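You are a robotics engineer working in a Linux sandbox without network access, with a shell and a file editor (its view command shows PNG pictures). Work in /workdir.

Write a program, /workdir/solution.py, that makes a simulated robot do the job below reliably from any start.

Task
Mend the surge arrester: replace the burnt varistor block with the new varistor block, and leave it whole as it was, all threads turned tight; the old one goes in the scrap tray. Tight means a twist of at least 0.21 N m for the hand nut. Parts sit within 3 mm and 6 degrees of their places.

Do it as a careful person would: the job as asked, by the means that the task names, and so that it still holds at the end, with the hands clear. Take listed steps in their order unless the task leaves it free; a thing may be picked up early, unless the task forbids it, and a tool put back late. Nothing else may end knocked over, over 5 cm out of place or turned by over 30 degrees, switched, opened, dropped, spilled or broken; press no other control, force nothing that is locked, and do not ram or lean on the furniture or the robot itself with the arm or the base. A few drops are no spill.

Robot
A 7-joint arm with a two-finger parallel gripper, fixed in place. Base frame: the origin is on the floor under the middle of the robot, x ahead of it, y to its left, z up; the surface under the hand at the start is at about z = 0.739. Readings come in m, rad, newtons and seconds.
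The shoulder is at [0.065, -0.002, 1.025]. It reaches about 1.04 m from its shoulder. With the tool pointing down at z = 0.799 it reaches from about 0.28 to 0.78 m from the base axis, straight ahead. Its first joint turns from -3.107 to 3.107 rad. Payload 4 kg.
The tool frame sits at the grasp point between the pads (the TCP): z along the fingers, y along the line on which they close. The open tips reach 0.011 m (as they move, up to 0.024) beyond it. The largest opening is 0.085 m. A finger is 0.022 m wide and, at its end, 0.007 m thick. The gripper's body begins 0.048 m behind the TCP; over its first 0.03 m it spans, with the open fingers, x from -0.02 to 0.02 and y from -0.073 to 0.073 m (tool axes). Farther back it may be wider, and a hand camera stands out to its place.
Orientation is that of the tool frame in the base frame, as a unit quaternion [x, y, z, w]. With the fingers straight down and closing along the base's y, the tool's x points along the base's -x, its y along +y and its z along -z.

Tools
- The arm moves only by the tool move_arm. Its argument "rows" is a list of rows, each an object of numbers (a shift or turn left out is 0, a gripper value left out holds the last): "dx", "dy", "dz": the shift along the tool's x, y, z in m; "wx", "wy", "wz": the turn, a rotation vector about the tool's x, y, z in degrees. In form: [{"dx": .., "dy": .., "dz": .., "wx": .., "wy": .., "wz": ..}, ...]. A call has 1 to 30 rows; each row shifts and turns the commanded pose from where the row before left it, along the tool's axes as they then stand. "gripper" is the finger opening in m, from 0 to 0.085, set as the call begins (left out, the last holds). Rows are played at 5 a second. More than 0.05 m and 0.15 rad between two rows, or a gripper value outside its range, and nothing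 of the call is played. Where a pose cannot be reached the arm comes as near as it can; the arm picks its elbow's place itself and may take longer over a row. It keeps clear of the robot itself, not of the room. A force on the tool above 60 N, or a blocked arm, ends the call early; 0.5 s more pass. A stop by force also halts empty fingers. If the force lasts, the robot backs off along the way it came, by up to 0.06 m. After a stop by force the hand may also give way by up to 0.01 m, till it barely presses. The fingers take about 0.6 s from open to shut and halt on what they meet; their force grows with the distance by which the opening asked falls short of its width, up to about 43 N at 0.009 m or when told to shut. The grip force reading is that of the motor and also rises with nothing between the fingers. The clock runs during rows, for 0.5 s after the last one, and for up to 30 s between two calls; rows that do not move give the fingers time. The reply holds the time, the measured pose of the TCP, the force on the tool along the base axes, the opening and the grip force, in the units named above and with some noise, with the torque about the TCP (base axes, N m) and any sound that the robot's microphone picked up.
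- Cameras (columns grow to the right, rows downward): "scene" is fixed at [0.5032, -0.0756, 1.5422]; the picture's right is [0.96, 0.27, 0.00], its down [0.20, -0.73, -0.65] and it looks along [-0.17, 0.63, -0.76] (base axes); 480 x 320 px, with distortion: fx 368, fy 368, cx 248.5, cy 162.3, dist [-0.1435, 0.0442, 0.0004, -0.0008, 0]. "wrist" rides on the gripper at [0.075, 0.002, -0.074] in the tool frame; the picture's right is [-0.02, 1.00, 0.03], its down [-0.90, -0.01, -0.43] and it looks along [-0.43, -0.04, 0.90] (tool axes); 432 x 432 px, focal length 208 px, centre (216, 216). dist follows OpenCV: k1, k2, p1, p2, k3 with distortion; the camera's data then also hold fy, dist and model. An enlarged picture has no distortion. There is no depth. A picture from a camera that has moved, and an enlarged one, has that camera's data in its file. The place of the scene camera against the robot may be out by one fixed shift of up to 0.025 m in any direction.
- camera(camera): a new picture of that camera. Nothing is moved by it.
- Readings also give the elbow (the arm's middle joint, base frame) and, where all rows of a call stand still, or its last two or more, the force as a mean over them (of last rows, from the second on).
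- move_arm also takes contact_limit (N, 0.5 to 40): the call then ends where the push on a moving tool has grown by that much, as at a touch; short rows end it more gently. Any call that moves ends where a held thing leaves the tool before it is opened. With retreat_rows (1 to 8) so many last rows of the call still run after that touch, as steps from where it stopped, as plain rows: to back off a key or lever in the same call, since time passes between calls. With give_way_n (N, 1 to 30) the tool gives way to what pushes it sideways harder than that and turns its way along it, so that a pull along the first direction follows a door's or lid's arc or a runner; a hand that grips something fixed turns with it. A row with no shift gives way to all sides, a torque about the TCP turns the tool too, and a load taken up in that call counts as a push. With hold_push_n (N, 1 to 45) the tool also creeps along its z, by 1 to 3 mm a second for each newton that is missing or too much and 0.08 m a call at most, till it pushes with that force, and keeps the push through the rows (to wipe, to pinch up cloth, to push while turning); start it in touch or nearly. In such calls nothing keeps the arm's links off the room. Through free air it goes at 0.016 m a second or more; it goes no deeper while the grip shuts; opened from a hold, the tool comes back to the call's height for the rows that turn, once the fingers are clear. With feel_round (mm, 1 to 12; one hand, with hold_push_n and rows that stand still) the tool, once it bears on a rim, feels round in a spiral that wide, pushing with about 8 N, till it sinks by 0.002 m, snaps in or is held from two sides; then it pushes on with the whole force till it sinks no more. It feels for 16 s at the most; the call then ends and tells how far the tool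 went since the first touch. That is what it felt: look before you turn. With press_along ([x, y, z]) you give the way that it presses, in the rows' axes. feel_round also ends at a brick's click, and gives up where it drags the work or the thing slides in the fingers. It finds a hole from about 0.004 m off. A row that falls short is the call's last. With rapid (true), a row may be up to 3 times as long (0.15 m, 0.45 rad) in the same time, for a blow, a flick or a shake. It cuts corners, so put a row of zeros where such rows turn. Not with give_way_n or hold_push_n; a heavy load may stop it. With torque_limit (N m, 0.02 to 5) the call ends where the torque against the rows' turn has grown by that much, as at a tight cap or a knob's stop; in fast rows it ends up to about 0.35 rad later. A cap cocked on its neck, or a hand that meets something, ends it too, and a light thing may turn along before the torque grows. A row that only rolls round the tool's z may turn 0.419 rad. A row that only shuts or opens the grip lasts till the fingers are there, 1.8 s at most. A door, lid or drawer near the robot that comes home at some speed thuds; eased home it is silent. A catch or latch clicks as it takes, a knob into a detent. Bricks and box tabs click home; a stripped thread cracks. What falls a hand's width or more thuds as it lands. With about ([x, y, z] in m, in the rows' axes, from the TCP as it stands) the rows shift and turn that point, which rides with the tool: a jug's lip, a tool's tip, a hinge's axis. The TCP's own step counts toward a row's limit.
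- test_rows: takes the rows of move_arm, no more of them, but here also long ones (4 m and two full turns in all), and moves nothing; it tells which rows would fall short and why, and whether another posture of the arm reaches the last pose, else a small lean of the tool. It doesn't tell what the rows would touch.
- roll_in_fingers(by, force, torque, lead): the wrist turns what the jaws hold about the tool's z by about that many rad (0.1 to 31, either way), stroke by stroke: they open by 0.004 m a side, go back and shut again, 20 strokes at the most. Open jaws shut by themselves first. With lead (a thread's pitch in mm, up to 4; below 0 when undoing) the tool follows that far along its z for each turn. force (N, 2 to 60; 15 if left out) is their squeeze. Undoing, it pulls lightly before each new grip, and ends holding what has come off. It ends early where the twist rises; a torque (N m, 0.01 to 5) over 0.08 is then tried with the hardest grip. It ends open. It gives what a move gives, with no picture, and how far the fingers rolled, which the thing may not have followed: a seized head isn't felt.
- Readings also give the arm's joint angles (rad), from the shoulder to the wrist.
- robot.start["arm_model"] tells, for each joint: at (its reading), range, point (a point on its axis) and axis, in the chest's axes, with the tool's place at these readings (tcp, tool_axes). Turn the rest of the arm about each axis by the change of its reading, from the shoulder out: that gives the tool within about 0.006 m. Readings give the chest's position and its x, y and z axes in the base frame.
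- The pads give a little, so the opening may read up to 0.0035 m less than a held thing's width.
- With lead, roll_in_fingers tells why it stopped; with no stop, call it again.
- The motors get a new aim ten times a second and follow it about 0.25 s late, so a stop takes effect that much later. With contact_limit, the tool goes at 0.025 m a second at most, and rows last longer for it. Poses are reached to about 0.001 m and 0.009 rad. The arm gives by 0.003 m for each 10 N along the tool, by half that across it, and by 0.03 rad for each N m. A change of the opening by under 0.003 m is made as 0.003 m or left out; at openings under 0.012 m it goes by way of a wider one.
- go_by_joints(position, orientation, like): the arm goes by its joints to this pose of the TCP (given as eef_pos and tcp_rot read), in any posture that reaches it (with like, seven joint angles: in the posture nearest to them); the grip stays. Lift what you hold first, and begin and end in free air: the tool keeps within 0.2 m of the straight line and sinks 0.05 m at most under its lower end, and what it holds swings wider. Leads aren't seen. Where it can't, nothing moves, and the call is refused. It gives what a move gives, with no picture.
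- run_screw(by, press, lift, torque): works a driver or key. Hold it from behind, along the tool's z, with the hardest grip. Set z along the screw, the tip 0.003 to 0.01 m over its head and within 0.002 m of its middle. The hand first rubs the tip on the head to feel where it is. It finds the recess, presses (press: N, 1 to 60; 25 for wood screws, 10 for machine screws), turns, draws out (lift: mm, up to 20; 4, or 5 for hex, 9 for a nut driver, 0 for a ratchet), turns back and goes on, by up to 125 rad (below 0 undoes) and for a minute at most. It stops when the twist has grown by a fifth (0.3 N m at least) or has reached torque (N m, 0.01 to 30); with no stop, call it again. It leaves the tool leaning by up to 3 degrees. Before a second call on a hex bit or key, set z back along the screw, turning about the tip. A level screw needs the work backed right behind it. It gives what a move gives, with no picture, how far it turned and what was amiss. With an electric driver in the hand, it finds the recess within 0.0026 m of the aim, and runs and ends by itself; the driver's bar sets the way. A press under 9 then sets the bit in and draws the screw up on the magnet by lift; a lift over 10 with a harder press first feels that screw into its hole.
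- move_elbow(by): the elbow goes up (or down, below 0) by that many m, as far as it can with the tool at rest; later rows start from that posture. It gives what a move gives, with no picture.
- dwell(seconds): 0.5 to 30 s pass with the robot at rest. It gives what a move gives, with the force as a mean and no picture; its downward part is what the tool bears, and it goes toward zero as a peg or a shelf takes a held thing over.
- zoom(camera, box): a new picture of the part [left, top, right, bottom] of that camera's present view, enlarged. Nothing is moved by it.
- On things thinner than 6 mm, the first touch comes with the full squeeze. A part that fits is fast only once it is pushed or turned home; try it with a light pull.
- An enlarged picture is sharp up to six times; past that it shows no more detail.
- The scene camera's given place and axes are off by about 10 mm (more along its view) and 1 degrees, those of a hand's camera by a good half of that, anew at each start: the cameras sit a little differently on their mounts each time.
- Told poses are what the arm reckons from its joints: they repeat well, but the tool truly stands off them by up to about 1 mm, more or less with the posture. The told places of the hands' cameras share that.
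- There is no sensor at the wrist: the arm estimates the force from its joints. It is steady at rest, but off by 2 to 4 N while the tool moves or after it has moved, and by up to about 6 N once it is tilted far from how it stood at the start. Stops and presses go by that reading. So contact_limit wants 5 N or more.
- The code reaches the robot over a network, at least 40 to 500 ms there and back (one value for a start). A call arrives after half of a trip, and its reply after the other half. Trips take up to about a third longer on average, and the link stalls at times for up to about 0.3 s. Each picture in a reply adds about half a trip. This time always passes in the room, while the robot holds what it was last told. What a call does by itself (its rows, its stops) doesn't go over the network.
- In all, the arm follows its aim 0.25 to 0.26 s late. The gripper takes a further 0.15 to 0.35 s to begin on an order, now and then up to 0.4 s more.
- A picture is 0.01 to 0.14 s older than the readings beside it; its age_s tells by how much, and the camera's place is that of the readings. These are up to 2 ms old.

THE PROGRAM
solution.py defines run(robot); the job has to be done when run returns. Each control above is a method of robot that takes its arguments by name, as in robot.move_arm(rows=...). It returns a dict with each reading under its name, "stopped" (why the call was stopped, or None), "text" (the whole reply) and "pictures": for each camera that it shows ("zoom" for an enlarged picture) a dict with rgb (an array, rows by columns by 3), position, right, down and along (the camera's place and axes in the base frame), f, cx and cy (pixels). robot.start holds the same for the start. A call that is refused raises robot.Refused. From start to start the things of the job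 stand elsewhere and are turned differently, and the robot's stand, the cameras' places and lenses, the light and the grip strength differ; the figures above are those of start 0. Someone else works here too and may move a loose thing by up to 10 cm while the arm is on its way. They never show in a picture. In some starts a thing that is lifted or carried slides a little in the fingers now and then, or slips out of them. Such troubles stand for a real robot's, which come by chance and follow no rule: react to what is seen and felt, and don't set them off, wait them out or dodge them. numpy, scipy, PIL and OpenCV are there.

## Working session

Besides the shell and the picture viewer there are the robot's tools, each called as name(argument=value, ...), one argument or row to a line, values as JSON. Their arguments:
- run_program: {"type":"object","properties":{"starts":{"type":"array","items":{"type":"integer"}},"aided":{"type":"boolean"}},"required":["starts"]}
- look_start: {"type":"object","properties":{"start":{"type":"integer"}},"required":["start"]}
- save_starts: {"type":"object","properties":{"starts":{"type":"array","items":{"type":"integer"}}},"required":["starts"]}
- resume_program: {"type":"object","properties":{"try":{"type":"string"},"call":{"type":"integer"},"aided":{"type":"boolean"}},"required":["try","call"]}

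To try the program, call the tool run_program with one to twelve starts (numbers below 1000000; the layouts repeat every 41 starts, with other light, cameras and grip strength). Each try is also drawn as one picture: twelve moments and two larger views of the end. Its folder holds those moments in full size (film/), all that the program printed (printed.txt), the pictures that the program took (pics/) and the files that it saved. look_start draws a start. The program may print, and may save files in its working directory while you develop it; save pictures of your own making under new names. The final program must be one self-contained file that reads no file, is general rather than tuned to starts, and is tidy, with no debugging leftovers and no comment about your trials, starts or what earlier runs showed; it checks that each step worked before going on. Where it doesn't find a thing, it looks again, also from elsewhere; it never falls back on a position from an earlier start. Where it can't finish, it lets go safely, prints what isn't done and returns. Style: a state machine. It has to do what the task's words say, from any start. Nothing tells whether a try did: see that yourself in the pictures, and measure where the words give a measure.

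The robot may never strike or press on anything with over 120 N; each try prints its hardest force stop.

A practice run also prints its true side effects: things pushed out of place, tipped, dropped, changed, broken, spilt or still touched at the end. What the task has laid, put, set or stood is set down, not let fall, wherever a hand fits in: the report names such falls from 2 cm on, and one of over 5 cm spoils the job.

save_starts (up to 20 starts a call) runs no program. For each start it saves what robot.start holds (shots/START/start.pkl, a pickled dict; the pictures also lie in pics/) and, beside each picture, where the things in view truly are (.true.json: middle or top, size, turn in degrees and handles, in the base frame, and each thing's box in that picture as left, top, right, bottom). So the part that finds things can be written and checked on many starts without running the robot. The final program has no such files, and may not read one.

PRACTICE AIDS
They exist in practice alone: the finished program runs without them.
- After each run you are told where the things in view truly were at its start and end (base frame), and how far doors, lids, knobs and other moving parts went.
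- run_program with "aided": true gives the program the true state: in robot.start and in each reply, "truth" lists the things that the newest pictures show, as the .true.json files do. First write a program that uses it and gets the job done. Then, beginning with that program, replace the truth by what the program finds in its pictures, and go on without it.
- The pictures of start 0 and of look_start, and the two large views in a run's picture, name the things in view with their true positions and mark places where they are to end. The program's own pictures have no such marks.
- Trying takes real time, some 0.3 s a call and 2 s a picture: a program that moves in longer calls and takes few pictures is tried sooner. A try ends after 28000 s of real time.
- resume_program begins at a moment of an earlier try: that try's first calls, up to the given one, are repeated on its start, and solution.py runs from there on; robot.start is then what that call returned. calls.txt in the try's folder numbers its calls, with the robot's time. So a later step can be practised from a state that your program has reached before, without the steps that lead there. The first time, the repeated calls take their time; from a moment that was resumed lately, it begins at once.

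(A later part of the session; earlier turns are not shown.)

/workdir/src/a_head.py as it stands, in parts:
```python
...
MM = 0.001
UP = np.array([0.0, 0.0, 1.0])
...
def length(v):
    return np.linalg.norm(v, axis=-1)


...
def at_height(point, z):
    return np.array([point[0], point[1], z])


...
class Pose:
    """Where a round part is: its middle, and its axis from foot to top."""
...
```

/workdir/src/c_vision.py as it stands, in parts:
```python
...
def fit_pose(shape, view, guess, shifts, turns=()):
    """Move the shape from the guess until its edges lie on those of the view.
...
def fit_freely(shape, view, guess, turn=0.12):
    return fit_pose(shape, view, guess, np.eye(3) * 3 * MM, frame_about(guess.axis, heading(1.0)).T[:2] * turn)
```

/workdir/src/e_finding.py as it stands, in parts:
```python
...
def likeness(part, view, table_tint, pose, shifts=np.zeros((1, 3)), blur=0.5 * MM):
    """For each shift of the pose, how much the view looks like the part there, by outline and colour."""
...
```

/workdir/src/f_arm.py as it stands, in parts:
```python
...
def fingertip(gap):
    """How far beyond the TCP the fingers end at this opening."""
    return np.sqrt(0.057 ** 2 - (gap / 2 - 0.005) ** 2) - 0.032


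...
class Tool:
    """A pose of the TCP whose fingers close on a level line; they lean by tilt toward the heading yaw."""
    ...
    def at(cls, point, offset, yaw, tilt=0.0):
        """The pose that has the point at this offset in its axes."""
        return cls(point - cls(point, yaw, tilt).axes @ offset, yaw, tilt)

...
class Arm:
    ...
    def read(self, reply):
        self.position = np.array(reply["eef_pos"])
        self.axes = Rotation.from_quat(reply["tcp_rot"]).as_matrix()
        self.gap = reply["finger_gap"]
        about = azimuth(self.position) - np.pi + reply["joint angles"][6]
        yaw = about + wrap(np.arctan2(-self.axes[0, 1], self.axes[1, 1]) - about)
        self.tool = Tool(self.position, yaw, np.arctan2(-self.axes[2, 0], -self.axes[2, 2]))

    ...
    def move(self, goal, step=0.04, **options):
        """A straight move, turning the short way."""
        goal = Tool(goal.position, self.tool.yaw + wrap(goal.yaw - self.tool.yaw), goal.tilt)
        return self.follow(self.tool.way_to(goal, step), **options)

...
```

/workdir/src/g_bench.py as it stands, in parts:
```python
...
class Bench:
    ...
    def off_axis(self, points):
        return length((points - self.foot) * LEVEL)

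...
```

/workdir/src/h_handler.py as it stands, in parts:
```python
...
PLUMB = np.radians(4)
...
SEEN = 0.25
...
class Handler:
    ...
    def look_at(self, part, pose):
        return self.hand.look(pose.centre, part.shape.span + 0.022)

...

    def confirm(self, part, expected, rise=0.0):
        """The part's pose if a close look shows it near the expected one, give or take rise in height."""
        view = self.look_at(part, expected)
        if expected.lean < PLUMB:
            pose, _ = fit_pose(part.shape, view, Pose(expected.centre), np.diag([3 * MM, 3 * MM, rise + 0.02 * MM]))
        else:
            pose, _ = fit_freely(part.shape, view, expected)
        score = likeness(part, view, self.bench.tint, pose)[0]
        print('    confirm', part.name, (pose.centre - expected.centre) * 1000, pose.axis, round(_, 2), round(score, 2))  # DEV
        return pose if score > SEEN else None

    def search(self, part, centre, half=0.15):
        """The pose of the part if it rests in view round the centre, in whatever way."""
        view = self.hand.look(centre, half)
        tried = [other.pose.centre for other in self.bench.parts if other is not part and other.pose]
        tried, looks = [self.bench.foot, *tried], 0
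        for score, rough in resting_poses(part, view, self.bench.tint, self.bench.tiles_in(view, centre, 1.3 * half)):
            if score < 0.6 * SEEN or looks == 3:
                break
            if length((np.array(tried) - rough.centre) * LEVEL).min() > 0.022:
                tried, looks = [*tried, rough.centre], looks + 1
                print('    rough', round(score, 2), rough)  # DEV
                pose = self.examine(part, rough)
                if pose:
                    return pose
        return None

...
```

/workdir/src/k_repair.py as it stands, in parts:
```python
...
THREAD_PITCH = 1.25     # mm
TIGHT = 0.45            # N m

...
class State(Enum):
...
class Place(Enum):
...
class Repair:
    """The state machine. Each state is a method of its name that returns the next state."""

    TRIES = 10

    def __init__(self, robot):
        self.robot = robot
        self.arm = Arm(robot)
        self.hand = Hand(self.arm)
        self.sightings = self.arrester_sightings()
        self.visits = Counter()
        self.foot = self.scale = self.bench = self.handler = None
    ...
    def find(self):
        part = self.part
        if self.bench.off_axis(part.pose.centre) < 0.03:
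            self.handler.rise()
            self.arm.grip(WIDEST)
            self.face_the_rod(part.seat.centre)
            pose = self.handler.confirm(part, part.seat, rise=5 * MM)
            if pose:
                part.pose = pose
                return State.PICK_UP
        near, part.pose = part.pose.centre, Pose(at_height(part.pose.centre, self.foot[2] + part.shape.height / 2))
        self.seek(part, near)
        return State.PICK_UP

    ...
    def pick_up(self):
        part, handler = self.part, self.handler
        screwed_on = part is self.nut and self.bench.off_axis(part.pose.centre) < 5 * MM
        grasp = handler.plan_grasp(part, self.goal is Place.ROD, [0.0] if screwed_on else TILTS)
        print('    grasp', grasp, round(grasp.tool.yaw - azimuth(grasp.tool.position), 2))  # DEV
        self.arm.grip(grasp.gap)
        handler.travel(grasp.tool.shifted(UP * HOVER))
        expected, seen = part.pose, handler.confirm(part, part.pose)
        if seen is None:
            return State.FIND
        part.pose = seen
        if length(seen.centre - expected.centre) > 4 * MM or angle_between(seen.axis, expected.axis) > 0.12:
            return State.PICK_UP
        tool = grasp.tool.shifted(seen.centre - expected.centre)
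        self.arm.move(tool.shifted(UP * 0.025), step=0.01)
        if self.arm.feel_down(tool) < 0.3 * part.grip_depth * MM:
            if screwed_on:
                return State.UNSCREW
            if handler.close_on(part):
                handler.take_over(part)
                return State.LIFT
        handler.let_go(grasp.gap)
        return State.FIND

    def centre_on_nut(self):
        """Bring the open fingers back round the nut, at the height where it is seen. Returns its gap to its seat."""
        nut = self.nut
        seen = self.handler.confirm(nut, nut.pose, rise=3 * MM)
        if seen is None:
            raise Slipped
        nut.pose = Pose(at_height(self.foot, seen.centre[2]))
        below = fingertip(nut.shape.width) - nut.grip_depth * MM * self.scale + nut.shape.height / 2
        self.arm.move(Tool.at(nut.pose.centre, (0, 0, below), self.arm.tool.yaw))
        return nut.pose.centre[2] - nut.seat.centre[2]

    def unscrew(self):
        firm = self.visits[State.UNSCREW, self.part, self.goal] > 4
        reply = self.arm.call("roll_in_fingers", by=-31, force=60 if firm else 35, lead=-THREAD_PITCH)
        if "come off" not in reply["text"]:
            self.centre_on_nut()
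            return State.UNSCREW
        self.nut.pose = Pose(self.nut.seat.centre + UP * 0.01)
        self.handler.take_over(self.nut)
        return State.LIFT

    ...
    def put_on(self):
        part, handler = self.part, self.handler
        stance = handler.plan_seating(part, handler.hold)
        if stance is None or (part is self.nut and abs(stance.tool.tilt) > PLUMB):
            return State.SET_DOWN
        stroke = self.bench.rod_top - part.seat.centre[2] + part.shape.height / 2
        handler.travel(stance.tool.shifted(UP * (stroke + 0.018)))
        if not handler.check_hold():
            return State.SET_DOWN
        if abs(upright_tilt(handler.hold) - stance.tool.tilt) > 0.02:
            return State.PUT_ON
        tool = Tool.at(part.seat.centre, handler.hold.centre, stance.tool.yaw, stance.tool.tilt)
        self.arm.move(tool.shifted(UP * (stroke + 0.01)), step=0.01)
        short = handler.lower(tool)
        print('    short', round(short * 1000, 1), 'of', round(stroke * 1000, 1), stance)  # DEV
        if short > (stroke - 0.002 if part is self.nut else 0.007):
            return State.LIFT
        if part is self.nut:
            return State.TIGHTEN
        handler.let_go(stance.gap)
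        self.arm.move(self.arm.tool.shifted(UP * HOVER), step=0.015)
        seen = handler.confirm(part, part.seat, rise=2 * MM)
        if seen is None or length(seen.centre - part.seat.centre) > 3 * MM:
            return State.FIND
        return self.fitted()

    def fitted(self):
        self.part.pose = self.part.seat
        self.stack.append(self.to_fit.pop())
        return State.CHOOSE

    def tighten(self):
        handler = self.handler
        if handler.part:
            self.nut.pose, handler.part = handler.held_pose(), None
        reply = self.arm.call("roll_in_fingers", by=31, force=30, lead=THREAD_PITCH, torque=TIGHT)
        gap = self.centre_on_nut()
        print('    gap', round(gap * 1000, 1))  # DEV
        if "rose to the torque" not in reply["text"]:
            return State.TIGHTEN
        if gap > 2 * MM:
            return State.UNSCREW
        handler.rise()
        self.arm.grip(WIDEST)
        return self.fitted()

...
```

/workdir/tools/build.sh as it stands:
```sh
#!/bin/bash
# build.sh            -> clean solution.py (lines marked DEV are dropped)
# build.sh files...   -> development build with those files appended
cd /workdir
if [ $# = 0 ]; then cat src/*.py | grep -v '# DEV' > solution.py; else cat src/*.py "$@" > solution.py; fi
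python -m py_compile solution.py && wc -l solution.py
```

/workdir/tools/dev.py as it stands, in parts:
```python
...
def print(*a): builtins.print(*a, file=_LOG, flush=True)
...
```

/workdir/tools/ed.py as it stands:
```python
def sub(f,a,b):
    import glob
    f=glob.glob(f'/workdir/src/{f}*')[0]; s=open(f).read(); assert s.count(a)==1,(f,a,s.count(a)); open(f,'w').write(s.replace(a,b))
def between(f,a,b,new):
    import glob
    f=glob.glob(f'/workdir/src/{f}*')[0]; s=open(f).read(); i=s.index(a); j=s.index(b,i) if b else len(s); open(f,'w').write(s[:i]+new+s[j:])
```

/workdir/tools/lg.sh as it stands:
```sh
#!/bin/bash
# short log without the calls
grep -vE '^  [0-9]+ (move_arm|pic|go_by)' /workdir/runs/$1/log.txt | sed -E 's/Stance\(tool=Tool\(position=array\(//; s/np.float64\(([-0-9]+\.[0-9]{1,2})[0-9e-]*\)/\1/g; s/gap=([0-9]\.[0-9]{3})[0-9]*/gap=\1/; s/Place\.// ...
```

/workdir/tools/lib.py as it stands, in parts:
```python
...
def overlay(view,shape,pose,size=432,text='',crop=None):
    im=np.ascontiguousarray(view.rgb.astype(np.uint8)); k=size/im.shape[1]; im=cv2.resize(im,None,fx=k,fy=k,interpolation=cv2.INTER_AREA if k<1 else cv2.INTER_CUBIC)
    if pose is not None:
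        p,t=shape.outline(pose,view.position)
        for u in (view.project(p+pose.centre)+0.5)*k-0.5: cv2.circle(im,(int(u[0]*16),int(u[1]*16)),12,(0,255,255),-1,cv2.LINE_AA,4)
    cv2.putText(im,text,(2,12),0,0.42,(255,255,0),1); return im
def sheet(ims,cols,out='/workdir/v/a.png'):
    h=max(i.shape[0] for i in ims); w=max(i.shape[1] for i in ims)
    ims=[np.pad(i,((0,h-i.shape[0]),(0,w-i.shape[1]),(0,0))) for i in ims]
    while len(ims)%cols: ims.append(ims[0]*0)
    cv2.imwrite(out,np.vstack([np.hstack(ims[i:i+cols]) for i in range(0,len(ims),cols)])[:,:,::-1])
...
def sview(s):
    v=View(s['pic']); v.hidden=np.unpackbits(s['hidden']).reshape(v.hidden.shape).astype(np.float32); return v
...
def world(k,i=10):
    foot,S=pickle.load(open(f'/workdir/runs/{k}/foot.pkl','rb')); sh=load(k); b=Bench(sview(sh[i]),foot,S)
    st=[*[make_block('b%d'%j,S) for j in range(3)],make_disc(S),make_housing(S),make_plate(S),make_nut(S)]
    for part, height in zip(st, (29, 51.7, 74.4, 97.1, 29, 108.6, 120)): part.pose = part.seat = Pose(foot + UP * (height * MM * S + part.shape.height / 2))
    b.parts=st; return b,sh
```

View /workdir/v/a.png

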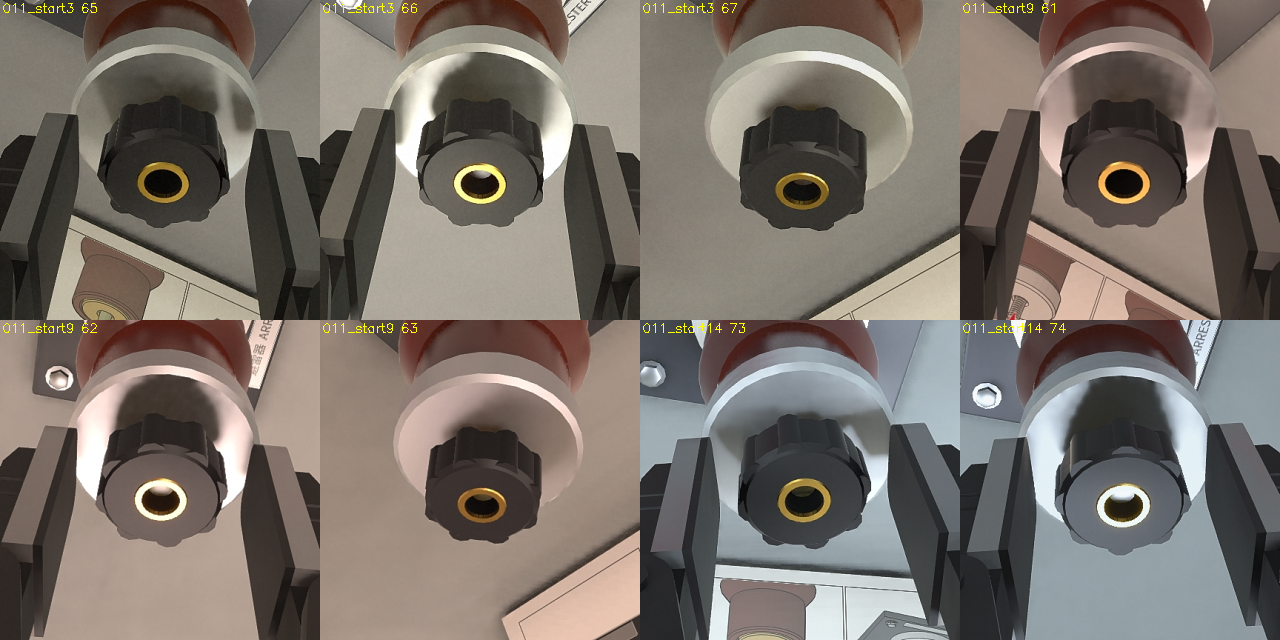

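```bash
cd /workdir && python - <<'E'
import sys; sys.path.insert(0,'tools')
from ed import *
between('h_','    def confirm(self','    def search','''    def confirm(self, part, expected, doubts=(3, 3, 0.02)):
        """The part's pose if a close look shows it near the expected one. The doubts along x, y and z are in mm."""
        view = self.look_at(part, expected)
        if expected.lean < PLUMB:
            pose, support = fit_pose(part.shape, view, Pose(expected.centre), np.diag(doubts) * MM)
        else:
            pose, support = fit_freely(part.shape, view, expected)
        print('    confirm', part.name, (pose.centre - expected.centre) * 1000, pose.axis, round(support, 2), round(likeness(part, view, self.bench.tint, pose)[0], 2))  # DEV
        return pose if support > 0.45 or likeness(part, view, self.bench.tint, pose)[0] > SEEN else None

    def gap_to_seat(self, part, expected=0.0):
        """How far over its seat a close look shows the part on the rod; None if it is not there."""
        pose = self.confirm(part, Pose(part.seat.centre + UP * expected), doubts=(0.5, 0.5, 3))
        if pose is None or self.bench.off_axis(pose.centre) > 3 * MM or pose.centre[2] < part.seat.centre[2] - 3 * MM:
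            return None
        part.pose = Pose(at_height(part.seat.centre, pose.centre[2]))
        return pose.centre[2] - part.seat.centre[2]

''')
sub('k_','''            pose = self.handler.confirm(part, part.seat, rise=5 * MM)
            if pose:
                part.pose = pose
                return State.PICK_UP
''','''            if self.handler.gap_to_seat(part, 3 * MM) is not None:
                return State.PICK_UP
''')
between('k_','    def centre_on_nut','    def unscrew','''    def centre_on_nut(self):
        """Bring the open fingers back round the nut, at the height where it is seen. Returns its gap to its seat."""
        nut = self.nut
        gap = self.handler.gap_to_seat(nut, nut.pose.centre[2] - nut.seat.centre[2])
        if gap is None:
            raise Slipped
        below = fingertip(nut.shape.width) - nut.grip_depth * MM * self.scale + nut.shape.height / 2
        self.arm.move(Tool.at(nut.pose.centre, (0, 0, below), self.arm.tool.yaw))
        return gap

''')
sub('k_','''        seen = handler.confirm(part, part.seat, rise=2 * MM)
        if seen is None or length(seen.centre - part.seat.centre) > 3 * MM:
            return State.FIND
        return self.fitted()
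''','''        gap = handler.gap_to_seat(part)
        print('    gap', gap and round(gap * 1000, 1))  # DEV
        return State.FIND if gap is None or gap > SEATED else self.fitted()
''')
sub('k_','        if gap > 2 * MM:\n','        if gap > SEATED:\n')
sub('k_','TIGHT = 0.45 ','SEATED = 2.5 * MM\nTIGHT = 0.45 ')
sub('k_','''            if screwed_on:
                return State.UNSCREW
''','''            if screwed_on:
                return State.TIGHTEN if self.goal is Place.ROD else State.UNSCREW
''')
sub('k_','TRIES = 10','TRIES = 12')
E
tools/build.sh tools/dev.py
cat > tools/sum.sh <<'E'
#!/bin/bash
# one line for each try of a batch: the unusual states, the seating gaps and the ending
for d in $(ls -d /workdir/runs/$1_start* | sort -t t -k3 -n); do
python - $d <<'P'
import sys,re,collections
L=open(sys.argv[1]+'/log.txt').read().split('\n')
st=collections.Counter(re.sub(r'Place\.|varistor |porcelain |pressure |hand |end ','',l[6:]) for l in L if l.startswith('STATE'))
odd=[f'{k}x{n}' for k,n in st.items() if k.startswith('FIND ') or (n>(2 if 'sound' in k else 1) and not k.startswith(('CHOOSE','UNSCREW nut TABLE','TIGHTEN'))) or k.startswith('UNSCREW nut ROD')]
gaps=[l.split()[1] for l in L if l.startswith('    gap')]; short=[l.split()[1] for l in L if l.startswith('    short')]
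ev=[l[:110] for l in L if re.match('The .* slipped|HINDERED|Stopped|CRASH|  REFUSED',l)]
print(sys.argv[1].split('start')[1],'OK' if any('is mended' in l for l in L) else 'FAIL','un',st['UNSCREW nut TABLE'],'ti',st['TIGHTEN nut ROD'],'short',' '.join(short),'gap',' '.join(gaps),odd,ev,L[-2])
P
done
E
chmod +x tools/sum.sh; tools/sum.sh 011
```

```text
1453 solution.py
0 OK un 3 ti 3 short -0.2 0.2 -0.2 -1.0 5.9 gap 2.4 0.0 -0.6 [] [] CPU 23
1 OK un 3 ti 4 short -0.0 0.2 0.3 -0.1 -0.3 8.7 gap 5.7 3.2 0.9 0.3 [] [] CPU 27
3 OK un 3 ti 6 short -0.4 -0.5 0.0 -0.8 -0.5 6.5 6.3 gap 3.5 1.3 3.4 0.8 -0.3 ['PICK_UP nut RODx2', 'LIFT nut RODx2', 'PUT_ON nut RODx2', 'FIND nut RODx1', 'UNSCREW nut RODx4'] ['The hand nut slipped out of the fingers.'] CPU 29
7 OK un 4 ti 4 short -0.7 -0.3 -0.4 0.1 -0.6 0.1 9.2 gap 5.4 2.9 0.2 0.6 ['PICK_UP burnt block TRAYx3', 'LIFT burnt block TRAYx2', 'SET_DOWN burnt block TRAYx2', 'FIND burnt block TRAYx1', 'PICK_UP new block RODx2', 'FIND new block RODx1'] [] CPU 64
9 FAIL un 4 ti 9 short -0.3 0.3 -0.5 -0.5 6.9 7.5 7.2 gap 4.5 2.0 4.6 2.2 4.2 1.8 ['PICK_UP nut RODx5', 'FIND nut RODx4', 'LIFT nut RODx3', 'PUT_ON nut RODx3', 'UNSCREW nut RODx11'] ['The hand nut slipped out of the fingers.', 'The hand nut slipped out of the fingers.', 'The hand nut slipped out of the fingers.', 'Stopped, as the step UNSCREW keeps failing. Not done: the hand nut is not fitted.'] CPU 31
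14 FAIL un 4 ti 11 short -0.3 0.6 33.4 0.3 0.3 -0.5 8.1 8.1 7.9 gap 5.3 3.0 0.5 5.3 2.8 0.6 5.4 3.3 ['PICK_UP new block RODx2', 'FIND new block RODx1', 'LIFT disc RODx2', 'PUT_ON disc RODx2', 'PICK_UP nut RODx3', 'LIFT nut RODx3', 'PUT_ON nut RODx3', 'FIND nut RODx2', 'UNSCREW nut RODx8'] ['The hand nut slipped out of the fingers.', 'The hand nut slipped out of the fingers.', 'Stopped, as the step TIGHTEN keeps failing. Not done: the hand nut is not fitted.'] CPU 33
```

run_program(
  starts=[2,3,4,5,6,8,9,10,11,12,13,14],
  aided=true,
)

```text
start 2: the program ran to its end; ended at 778 s after 252 calls; force stops 0; side effects: none; picture: runs/012_start2/film.png
truly, at the start (base frame, m): varistor block middle [0.255, 0.396, 0.742], turned -95.0 degrees; porcelain housing middle [0.165, 0.585, 0.8], turned -34.0 degrees; end plate middle [0.165, 0.585, 0.847], turned -34.0 degrees; hand nut middle [0.165, 0.585, 0.864], turned 88.0 degrees; scrap tray top [0.343, 0.492, 0.735], turned -70.0 degrees
truly, at the end (base frame, m): porcelain housing middle [0.165, 0.584, 0.8], turned -34.0 degrees; end plate middle [0.165, 0.585, 0.847], turned -34.0 degrees; hand nut middle [0.165, 0.585, 0.861], turned -32.0 degrees; burnt varistor block middle [0.346, 0.496, 0.747], turned -54.0 degrees; scrap tray top [0.343, 0.492, 0.735], turned -70.0 degrees; scrap tray middle [0.343, 0.492, 0.747], turned -70.0 degrees; leaflet middle [0.352, 0.783, 0.854], turned -30.0 degrees

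start 3: the program ran to its end; ended at 842 s after 245 calls; force stops 0; side effects: none; picture: runs/012_start3/film.png
truly, at the start (base frame, m): varistor block middle [0.415, 0.647, 0.741], turned -39.0 degrees; porcelain housing middle [0.347, 0.6, 0.796], turned -41.0 degrees; end plate middle [0.347, 0.6, 0.841], turned -41.0 degrees; hand nut middle [0.347, 0.6, 0.855], turned -41.0 degrees; scrap tray top [0.513, 0.398, 0.734], turned -54.0 degrees
truly, at the end (base frame, m): porcelain housing middle [0.346, 0.601, 0.796], turned -41.0 degrees; end plate middle [0.347, 0.6, 0.841], turned -40.0 degrees; hand nut middle [0.347, 0.6, 0.855], turned -101.0 degrees; burnt varistor block middle [0.515, 0.4, 0.745], turned -64.0 degrees; scrap tray top [0.513, 0.398, 0.734], turned -54.0 degrees; scrap tray middle [0.513, 0.398, 0.745], turned -54.0 degrees; leaflet middle [0.539, 0.772, 0.869], turned -44.0 degrees

start 4: the program ran to its end; ended at 770 s after 221 calls; force stops 0; side effects: none; picture: runs/012_start4/film.png
truly, at the start (base frame, m): varistor block middle [0.481, -0.376, 0.758], turned -19.0 degrees; porcelain housing middle [0.642, -0.081, 0.817], turned -102.0 degrees; end plate middle [0.642, -0.081, 0.864], turned -102.0 degrees; hand nut middle [0.642, -0.081, 0.881], turned 77.0 degrees; scrap tray top [0.52, -0.208, 0.75], turned -130.0 degrees; scrap tray middle [0.52, -0.208, 0.762], turned -130.0 degrees
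truly, at the end (base frame, m): porcelain housing middle [0.642, -0.08, 0.817], turned -102.0 degrees; end plate middle [0.642, -0.08, 0.864], turned -100.0 degrees; hand nut middle [0.642, -0.081, 0.879], turned -150.0 degrees; burnt varistor block middle [0.521, -0.209, 0.762], turned -103.0 degrees; scrap tray top [0.52, -0.208, 0.75], turned -130.0 degrees; scrap tray middle [0.52, -0.208, 0.762], turned -130.0 degrees; leaflet middle [0.839, -0.285, 0.869], turned -111.0 degrees

start 5: the program ran to its end; ended at 961 s after 275 calls; force stops 0; side effects: none; picture: runs/012_start5/film.png
truly, at the start (base frame, m): varistor block middle [0.632, -0.043, 0.762], turned -121.0 degrees; porcelain housing middle [0.63, 0.142, 0.825], turned -85.0 degrees; end plate middle [0.63, 0.142, 0.876], turned -85.0 degrees; hand nut middle [0.63, 0.142, 0.892], turned -85.0 degrees; scrap tray top [0.636, -0.187, 0.753], turned 11.0 degrees; scrap tray middle [0.636, -0.187, 0.764], turned 11.0 degrees
truly, at the end (base frame, m): porcelain housing middle [0.631, 0.143, 0.825], turned -85.0 degrees; end plate middle [0.63, 0.142, 0.876], turned 58.0 degrees; hand nut middle [0.63, 0.142, 0.892], turned -130.0 degrees; burnt varistor block middle [0.637, -0.188, 0.766], turned -118.0 degrees; scrap tray top [0.636, -0.187, 0.753], turned 11.0 degrees; scrap tray middle [0.636, -0.187, 0.764], turned 11.0 degrees

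start 6: the program ran to its end; ended at 823 s after 240 calls; force stops 0; side effects: none; picture: runs/012_start6/film.png
truly, at the start (base frame, m): varistor block middle [0.482, -0.012, 0.762], turned -40.0 degrees; porcelain housing middle [0.591, 0.025, 0.822], turned -96.0 degrees; end plate middle [0.591, 0.025, 0.871], turned -96.0 degrees; hand nut middle [0.591, 0.025, 0.886], turned -96.0 degrees; scrap tray top [0.542, -0.231, 0.754], turned -28.0 degrees
truly, at the end (base frame, m): porcelain housing middle [0.591, 0.024, 0.822], turned -96.0 degrees; end plate middle [0.59, 0.024, 0.871], turned -99.0 degrees; hand nut middle [0.591, 0.025, 0.886], turned -79.0 degrees; burnt varistor block middle [0.543, -0.236, 0.766], turned -125.0 degrees; scrap tray top [0.542, -0.231, 0.754], turned -28.0 degrees; scrap tray middle [0.542, -0.231, 0.766], turned -28.0 degrees; leaflet middle [0.837, 0.025, 0.89], turned -99.0 degrees

start 8: the program ran to its end; ended at 858 s after 241 calls; force stops 0; side effects: none; picture: runs/012_start8/film.png
truly, at the start (base frame, m): varistor block middle [0.542, -0.084, 0.757], turned 46.0 degrees; porcelain housing middle [0.642, 0.188, 0.819], turned -76.0 degrees; end plate middle [0.642, 0.188, 0.869], turned -76.0 degrees; hand nut middle [0.642, 0.188, 0.884], turned -76.0 degrees; scrap tray top [0.65, -0.032, 0.749], turned -77.0 degrees
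truly, at the end (base frame, m): porcelain housing middle [0.642, 0.189, 0.819], turned -76.0 degrees; end plate middle [0.642, 0.189, 0.868], turned -76.0 degrees; hand nut middle [0.642, 0.188, 0.884], turned -55.0 degrees; burnt varistor block middle [0.651, -0.033, 0.761], turned -110.0 degrees; scrap tray top [0.65, -0.032, 0.749], turned -77.0 degrees; scrap tray middle [0.65, -0.032, 0.76], turned -77.0 degrees; leaflet middle [0.864, 0.269, 0.884], turned -75.0 degrees

start 9: the program ran to its end; ended at 746 s after 211 calls; force stops 0; side effects: none; picture: runs/012_start9/film.png
truly, at the start (base frame, m): varistor block middle [0.316, 0.496, 0.749], turned 144.0 degrees; porcelain housing middle [0.316, 0.639, 0.805], turned -42.0 degrees; end plate middle [0.316, 0.639, 0.85], turned -42.0 degrees; hand nut middle [0.316, 0.639, 0.865], turned 174.0 degrees; scrap tray top [0.397, 0.371, 0.742], turned 144.0 degrees
truly, at the end (base frame, m): porcelain housing middle [0.316, 0.639, 0.805], turned -155.0 degrees; end plate middle [0.317, 0.639, 0.85], turned -35.0 degrees; hand nut middle [0.316, 0.639, 0.864], turned 56.0 degrees; burnt varistor block middle [0.398, 0.373, 0.753], turned -40.0 degrees; scrap tray top [0.397, 0.371, 0.742], turned 144.0 degrees; scrap tray middle [0.397, 0.371, 0.752], turned 144.0 degrees

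start 10: the program ran to its end; ended at 747 s after 265 calls; force stops 0; side effects: none; picture: runs/012_start10/film.png
truly, at the start (base frame, m): varistor block middle [0.187, 0.394, 0.761], turned 117.0 degrees; porcelain housing middle [0.272, 0.523, 0.818], turned -43.0 degrees; end plate middle [0.272, 0.523, 0.864], turned -43.0 degrees; hand nut middle [0.272, 0.523, 0.878], turned -43.0 degrees; scrap tray top [0.448, 0.383, 0.753], turned -13.0 degrees; scrap tray middle [0.448, 0.383, 0.765], turned -13.0 degrees
truly, at the end (base frame, m): porcelain housing middle [0.272, 0.523, 0.818], turned -43.0 degrees; end plate middle [0.272, 0.524, 0.864], turned -43.0 degrees; hand nut middle [0.272, 0.523, 0.878], turned -129.0 degrees; burnt varistor block middle [0.45, 0.383, 0.765], turned -134.0 degrees; scrap tray top [0.448, 0.383, 0.753], turned -13.0 degrees; scrap tray middle [0.448, 0.383, 0.765], turned -13.0 degrees; leaflet middle [0.465, 0.672, 0.878], turned -40.0 degrees

start 11: the program ran to its end; ended at 518 s after 167 calls; force stops 0; side effects: none; picture: runs/012_start11/film.png
truly, at the start (base frame, m): varistor block middle [0.352, 0.248, 0.748], turned 34.0 degrees; porcelain housing middle [0.441, 0.354, 0.805], turned -55.0 degrees; end plate middle [0.441, 0.354, 0.85], turned -55.0 degrees; hand nut middle [0.441, 0.354, 0.865], turned 133.0 degrees; scrap tray top [0.572, 0.238, 0.741], turned -103.0 degrees
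truly, at the end (base frame, m): varistor block middle [0.441, 0.354, 0.777], turned -55.0 degrees; varistor block middle [0.352, 0.248, 0.748], turned 34.0 degrees; varistor block middle [0.588, 0.058, 0.748], turned -93.0 degrees; pressure disc middle [0.512, 0.077, 0.743], turned -89.0 degrees; burnt varistor block middle [0.441, 0.354, 0.799], turned -55.0 degrees; scrap tray top [0.572, 0.238, 0.741], turned -103.0 degrees; scrap tray middle [0.572, 0.238, 0.752], turned -103.0 degrees; leaflet middle [0.601, 0.561, 0.867], turned -51.0 degrees

start 12: the program ran to its end; ended at 753 s after 258 calls; force stops 0; side effects: none; picture: runs/012_start12/film.png
truly, at the start (base frame, m): varistor block middle [0.607, -0.074, 0.744], turned -168.0 degrees; porcelain housing middle [0.664, 0.002, 0.8], turned -90.0 degrees; end plate middle [0.664, 0.002, 0.846], turned -90.0 degrees; hand nut middle [0.664, 0.002, 0.86], turned 42.0 degrees; scrap tray top [0.698, -0.261, 0.737], turned -87.0 degrees
truly, at the end (base frame, m): porcelain housing middle [0.664, 0.003, 0.8], turned -82.0 degrees; end plate middle [0.664, 0.002, 0.846], turned -89.0 degrees; hand nut middle [0.664, 0.002, 0.86], turned -66.0 degrees; burnt varistor block middle [0.681, -0.253, 0.748], turned 150.0 degrees; scrap tray top [0.698, -0.261, 0.737], turned -87.0 degrees; scrap tray middle [0.698, -0.261, 0.748], turned -87.0 degrees; leaflet middle [0.89, 0.075, 0.869], turned -96.0 degrees

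start 13: the program ran to its end; ended at 1131 s after 397 calls; force stops 0; side effects: none; picture: runs/012_start13/film.png
truly, at the start (base frame, m): varistor block middle [0.53, 0.037, 0.754], turned -146.0 degrees; porcelain housing middle [0.629, 0.122, 0.817], turned -82.0 degrees; end plate middle [0.629, 0.122, 0.867], turned -82.0 degrees; hand nut middle [0.629, 0.122, 0.883], turned -82.0 degrees; scrap tray top [0.679, -0.052, 0.746], turned -99.0 degrees
truly, at the end (base frame, m): porcelain housing middle [0.629, 0.122, 0.817], turned -83.0 degrees; end plate middle [0.629, 0.123, 0.867], turned -81.0 degrees; hand nut middle [0.629, 0.122, 0.882], turned -12.0 degrees; burnt varistor block middle [0.681, -0.05, 0.758], turned -63.0 degrees; scrap tray top [0.68, -0.052, 0.746], turned -99.0 degrees; scrap tray middle [0.68, -0.052, 0.756], turned -99.0 degrees; leaflet middle [0.882, 0.076, 0.884], turned -82.0 degrees
truly, parts that move: proving unit power switch turns from -18 (shut) to 18 (open) degrees: -18 at the start, -18 to -18 on the way, -18 at the end

start 14: the program ran to its end; ended at 950 s after 254 calls; force stops 0; side effects: none; picture: runs/012_start14/film.png
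truly, at the start (base frame, m): varistor block middle [0.64, 0.457, 0.747], turned 115.0 degrees; porcelain housing middle [0.571, 0.399, 0.803], turned -58.0 degrees; end plate middle [0.571, 0.399, 0.849], turned -58.0 degrees; hand nut middle [0.571, 0.399, 0.863], turned -58.0 degrees; scrap tray top [0.559, 0.202, 0.739], turned 101.0 degrees; scrap tray middle [0.559, 0.202, 0.75], turned 101.0 degrees
truly, at the end (base frame, m): porcelain housing middle [0.571, 0.4, 0.803], turned -58.0 degrees; end plate middle [0.572, 0.399, 0.849], turned -58.0 degrees; hand nut middle [0.571, 0.399, 0.863], turned -136.0 degrees; burnt varistor block middle [0.561, 0.201, 0.751], turned -74.0 degrees; scrap tray top [0.559, 0.202, 0.739], turned 101.0 degrees; scrap tray middle [0.559, 0.202, 0.75], turned 101.0 degrees; leaflet middle [0.813, 0.487, 0.872], turned -54.0 degrees
```

```bash
cd /workdir; tools/sum.sh 012; tools/lg.sh 012_start11 | tail -24
```

```text
2 OK un 3 ti 4 short 80.3 79.9 -0.5 0.4 0.3 -0.4 -0.0 8.9 gap -0.7 0.3 1.9 -0.1 0.4 5.5 3.1 0.7 -0.0 ['LIFT new block RODx3', 'PUT_ON new block RODx3'] [] CPU 31
3 OK un 3 ti 3 short -0.6 -0.3 0.4 -0.3 -0.2 6.3 gap -0.8 -0.3 0.7 -0.4 0.1 3.6 1.3 -0.4 ['PICK_UP new block RODx2', 'FIND new block RODx1'] [] CPU 31
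4 OK un 3 ti 3 short -0.2 -0.0 -0.0 0.2 7.3 gap -0.3 0.7 -0.4 -0.6 4.3 1.8 -0.0 [] [] CPU 40
5 OK un 4 ti 4 short -0.5 -0.1 0.4 -0.2 -0.3 9.0 gap -0.2 0.4 1.6 0.4 0.0 5.9 3.2 0.5 -0.3 ['PICK_UP plate RODx3', 'LIFT plate RODx3', 'PUT_ON plate RODx3', 'FIND plate RODx1'] ['The end plate slipped out of the fingers.'] CPU 34
6 OK un 4 ti 3 short -0.6 -0.1 0.3 0.6 -0.0 7.7 gap -0.5 0.2 1.7 0.8 0.4 4.2 1.8 -0.1 [] [] CPU 30
8 OK un 3 ti 3 short -0.3 0.5 0.8 -0.1 0.7 7.7 gap -0.1 0.6 1.6 0.1 0.2 3.9 1.3 0.2 ['PUT_ON new block RODx2'] [] CPU 35
9 OK un 4 ti 4 short -0.2 0.2 -0.2 -0.6 7.7 gap 0.2 1.5 -0.1 0.5 4.4 2.4 0.3 0.1 [] [] CPU 24
10 OK un 3 ti 3 short 0.1 0.4 0.6 -0.2 -0.0 5.8 gap -0.3 0.7 2.2 -0.2 0.3 2.9 0.7 0.2 ['PICK_UP disc RODx3', 'FIND disc RODx1'] [] CPU 47
11 FAIL un 3 ti 0 short  gap  ['PICK_UP burnt block TRAYx13'] ['Stopped, as the step PICK_UP keeps failing. Not done: the burnt block is not in the scrap tray; the new varist'] CPU 34
12 OK un 3 ti 3 short -0.1 0.4 0.1 -0.1 6.8 gap 0.4 1.8 0.4 0.2 3.0 0.6 -0.0 ['PICK_UP disc RODx5', 'LIFT disc RODx3', 'PUT_ON disc RODx3', 'FIND disc RODx3', 'PICK_UP housing RODx2', 'FIND housing RODx1'] ['The pressure disc slipped out of the fingers.', 'The pressure disc slipped out of the fingers.'] CPU 44
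13 FAIL un 4 ti 3 short -0.6 -0.5 -0.2 -0.8 -0.6 7.8 gap -0.1 -0.1 0.5 -0.7 -0.1 4.9 2.1 -0.4 ['PICK_UP burnt block TRAYx13', 'LIFT burnt block TRAYx5', 'SET_DOWN burnt block TRAYx5', 'FIND burnt block TRAYx5', 'FIND_TRAY burnt block TRAYx4', 'CHECK burnt block TRAYx4'] ['Stopped, as the step PICK_UP keeps failing. Not done: the burnt block is not in the scrap tray.'] CPU 77
14 OK un 4 ti 4 short 0.0 0.6 0.5 0.0 0.4 8.5 gap -0.4 0.7 1.7 0.3 0.5 5.5 3.2 0.5 0.1 ['PICK_UP new block RODx3', 'FIND new block RODx1'] [] CPU 34
STATE PICK_UP burnt block TRAY
 grasp [0.428 , 0.359, 0.812]), yaw=-0.28, tilt=0.52), gap=0.05, cost=1.58) -1.06
 confirm burnt block [12.102 -5.081 -0.003] [0. 0. 1.] 0.49 0.57
STATE PICK_UP burnt block TRAY
 grasp [0.456, 0.354, 0.812]), yaw=-2.92, tilt=0.52), gap=0.05, cost=2.10) -3.66
 confirm burnt block [-13.568 -0.163 -0.006] [0. 0. 1.] 0.63 0.51
STATE PICK_UP burnt block TRAY
 grasp [0.426, 0.354, 0.812]), yaw=-0.29, tilt=0.52), gap=0.05, cost=1.58) -1.06
 confirm burnt block [13.851 0.344 0.000] [0. 0. 1.] 0.47 0.6
STATE PICK_UP burnt block TRAY
 grasp [0.456, 0.354, 0.812]), yaw=-2.92, tilt=0.52), gap=0.05, cost=2.10) -3.66
 confirm burnt block [-13.689 -0.398 -0.005] [0. 0. 1.] 0.67 0.54
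STATE PICK_UP burnt block TRAY
 grasp [0.426, 0.354, 0.812]), yaw=-0.29, tilt=0.52), gap=0.05, cost=1.58) -1.06
 confirm burnt block [13.438 0.120 0.002] [0. 0. 1.] 0.5 0.58
STATE PICK_UP burnt block TRAY
 grasp [0.456, 0.354 , 0.812]), yaw=-2.92, tilt=0.52), gap=0.05, cost=2.10) -3.66
 confirm burnt block [-12.889 -0.249 -0.006] [0. 0. 1.] 0.6 0.5
STATE PICK_UP burnt block TRAY
 grasp [0.427 , 0.353, 0.812]), yaw=-0.16, tilt=0.52), gap=0.05, cost=1.58) -0.93
 confirm burnt block [12.687 1.248 0.000] [0. 0. 1.] 0.55 0.61
STATE PICK_UP burnt block TRAY
Stopped, as the step PICK_UP keeps failing. Not done: the burnt block is not in the scrap tray; the new block is not fitted; the sound varistor block is not fitted; the p
CPU 34
```

```bash
cd /workdir && tools/lg.sh 012_start11 | grep -A22 "STATE INSPECT"; echo; tools/lg.sh 012_start13 | grep -A30 -m1 "STATE CHECK"; tools/lg.sh 012_start2 | grep -A16 -m1 "STATE PICK_UP new"; rm -f v/a.png; python - <<'E'
exec(open('/workdir/tools/lib.py').read())
ims=[]
for k,tag,n in (('012_start11','PICK_UP burnt',3),('012_start13','CHECK',2),('012_start2','PUT_ON new',3)):
    b,sh=world(k)
    for i in [i for i,s in enumerate(sh) if s['tag'].startswith(tag)][:n]:
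        ims.append(overlay(sview(sh[i]),None,None,320,f'{k} {i}')); print(k,i,[(t['name'],t['centre'],t['tilt']) for t in sh[i]['truth'] if 'block' in t['name']])
sheet(ims,4)
E
```

```text
STATE INSPECT porcelain housing TABLE
 charred [-1.58, -1.06, -1.69]
STATE CHOOSE porcelain housing TABLE
STATE PICK_UP pressure disc TABLE
 grasp [0.441, 0.353, 0.856]), yaw=-0.29, tilt=0.0), gap=0.05, cost=0.00) -1.05
 confirm pressure disc [ 0.970 -0.144 -0.000] [0. 0. 1.] 0.44 0.44
STATE LIFT pressure disc TABLE
 hold [ 0.312 -0.166 -0.925] 0.43 [-3.484 0.394 2.722] 0.002 0.7
STATE SET_DOWN pressure disc TABLE
 release [0.513, 0.075, 0.760]), yaw=-0.88, tilt=0.00), gap=0.05, cost=0.01)
 ground 609 0 0
 hold [ 0.234 0.2 -0.273] 0.84 [ 0.292 0.193 -0.341] 0.001 0.83
 confirm pressure disc [-0.359 -0.992 0.004] [0. 0. 1.] 0.85 0.34
STATE CHOOSE pressure disc TABLE
STATE PICK_UP sound block TABLE
 grasp [0.441, 0.353, 0.834]), yaw=-0.29, tilt=0.0), gap=0.05, cost=0.00) -1.05
 confirm sound block [ 2.402 -0.364 -0.005 ] [0. 0. 1.] 0.41 0.59
STATE LIFT sound block TABLE
 hold [-1.541 0.484 0.696] 0.65 [-2.901 0.727 1.944] 0.012 0.75
STATE SET_DOWN sound block TABLE
 release [0.588, 0.055, 0.761]), yaw=-0.94, tilt=0.00), gap=0.05, cost=0.01)
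 ground 609 0 0
 hold [ 0.189 -0.030 0.238] 0.63 [-0.389 0.049 0.699] 0.02 0.67

STATE CHECK hand nut ROD
 rough 0.3 Pose(centre=([0.673, 0.073, 0.757]), axis=([0., 0., 1.]))
 examine [0.25 0.25 0.31 0.16 0.08] Pose(centre=([0.670, 0.072, 0.762 ]), axis=([-0.132, 0.990, 0.032]))
STATE PICK_UP burnt block TRAY
 grasp [0.671, 0.064, 0.775]), yaw=1.70, tilt=0.61), gap=0.04, cost=6.69) 1.6
 confirm burnt block [5.633 2.029 1.822] [-0.192 0.948 0.250] 0.22 0.14
STATE FIND burnt block TRAY
 rough 0.27 Pose(centre=([ 0.681, -0.048, 0.757]), axis=([0., 0., 1.]))
 examine [0.28 0.28 0.12 0.15 0.14] Pose(centre=([ 0.680, -0.046, 0.762]), axis=([-0.028, 0.019, 0.999]))
STATE PICK_UP burnt block TRAY
 grasp [ 0.680, -0.046, 0.777]), yaw=-0.99, tilt=0.0), gap=0.05, cost=0.17) -0.92
 confirm burnt block [-0.599 -0.598 -0.000] [0. 0. 1.] 0.56 0.33
STATE LIFT burnt block TRAY
 hold [-0.863 -0.046 1.779] 0.47 [-3.221 0.207 3.935] 0.001 0.67
STATE SET_DOWN burnt block TRAY
 release [ 0.678, -0.047, 0.781]), yaw=-0.86, tilt=-0.00), gap=0.05, cost=0.07)
 ground 641 0 0
 confirm burnt block [-0.416 0.147 -0.002] [0. 0. 1.] 0.73 0.36
STATE CHOOSE burnt block TRAY
STATE FIND_TRAY burnt block TRAY
STATE CHECK burnt block TRAY
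 rough 0.3 Pose(centre=([0.627, 0.067, 0.761]), axis=([0., 1., 0.]))
 examine [0.26 0.25 0.23 0.15 0.23] Pose(centre=([0.625 , 0.067 , 0.766]), axis=([-0.137, 0.990, 0.020]))
STATE PICK_UP burnt block TRAY
 grasp [0.626, 0.056, 0.778]), yaw=4.85, tilt=-0.83), gap=0.04, cost=3.39) 4.75
 confirm burnt block [-6.168 -2.018 0.746] [-0.135 0.990 0.006 ] 0.3 0.34
STATE PICK_UP burnt block TRAY
 grasp [0.620, 0.054, 0.778]), yaw=4.84, tilt=-0.83), gap=0.05, cost=2.35) 4.75
 confirm burnt block [-0.488 -0.443 0.975] [-0.135 0.990 0.019] 0.3 0.32
STATE FIND burnt block TRAY
 rough 0.29 Pose(centre=([ 0.681, -0.048, 0.757]), axis=([0., 0., 1.]))
STATE PICK_UP new block ROD
 grasp [0.247, 0.398, 0.762]), yaw=-0.06, tilt=0.52), gap=0.05, cost=1.60) -1.2
 confirm new block [-1.938 -1.875 -0.005] [0. 0. 1.] 0.8 0.86
STATE LIFT new block ROD
 hold [-0.222 0.110 0.452] 0.79 [-0.458 0.108 0.690] 0.007 0.81
STATE PUT_ON new block ROD
 hold [ 0.355 -0.152 0.015 ] 0.75 [ 0.188 -0.129 0.134] 0.021 0.83
 hold [-0.035 0.118 -0.182] 0.8 [-0.159 0.112 -0.082] 0.008 0.82
 short 80.3 of 81.6 [0.158, 0.582, 0.815]), yaw=0.34, tilt=0.53), gap=0.04, cost=1.01)
STATE LIFT new block ROD
 hold [-0.310 -0.030 -0.204] 0.8 [-0.533 -0.032 0.012 ] 0.009 0.82
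STATE PUT_ON new block ROD
 hold [ 0.236 -0.064 0.207] 0.8 [ 0.201 -0.064 0.189] 0.01 0.82
 hold [ 0.009 -0.062 -0.061] 0.78 [-0.075 -0.065 0.016] 0.005 0.8
 short 79.9 of 81.6 [0.158, 0.582, 0.815]), yaw=0.34, tilt=0.53), gap=0.04, cost=1.01)
STATE LIFT new block ROD
 hold [0.207 0.269 0.271] 0.81 [0.129 0.267 0.327] 0.006 0.82
012_start11 41 [('varistor block', [0.441, 0.354, 0.777], 0), ('varistor block', [0.352, 0.248, 0.748], 0), ('burnt varistor block', [0.441, 0.354, 0.799], 0)]
012_start11 42 [('varistor block', [0.441, 0.354, 0.777], 0), ('varistor block', [0.352, 0.248, 0.748], 0), ('burnt varistor block', [0.441, 0.354, 0.799], 0)]
012_start11 43 [('varistor block', [0.441, 0.354, 0.777], 0), ('varistor block', [0.352, 0.248, 0.748], 0), ('burnt varistor block', [0.441, 0.354, 0.799], 0)]
012_start13 69 [('varistor block', [0.629, 0.121, 0.811], 0), ('burnt varistor block', [0.682, -0.051, 0.758], 0)]
012_start13 70 [('varistor block', [0.629, 0.121, 0.811], 0)]
012_start2 42 [('varistor block', [0.166, 0.586, 0.895], 1)]
012_start2 43 [('varistor block', [0.166, 0.586, 0.875], 0)]
012_start2 45 [('varistor block', [0.166, 0.586, 0.894], 0)]
```

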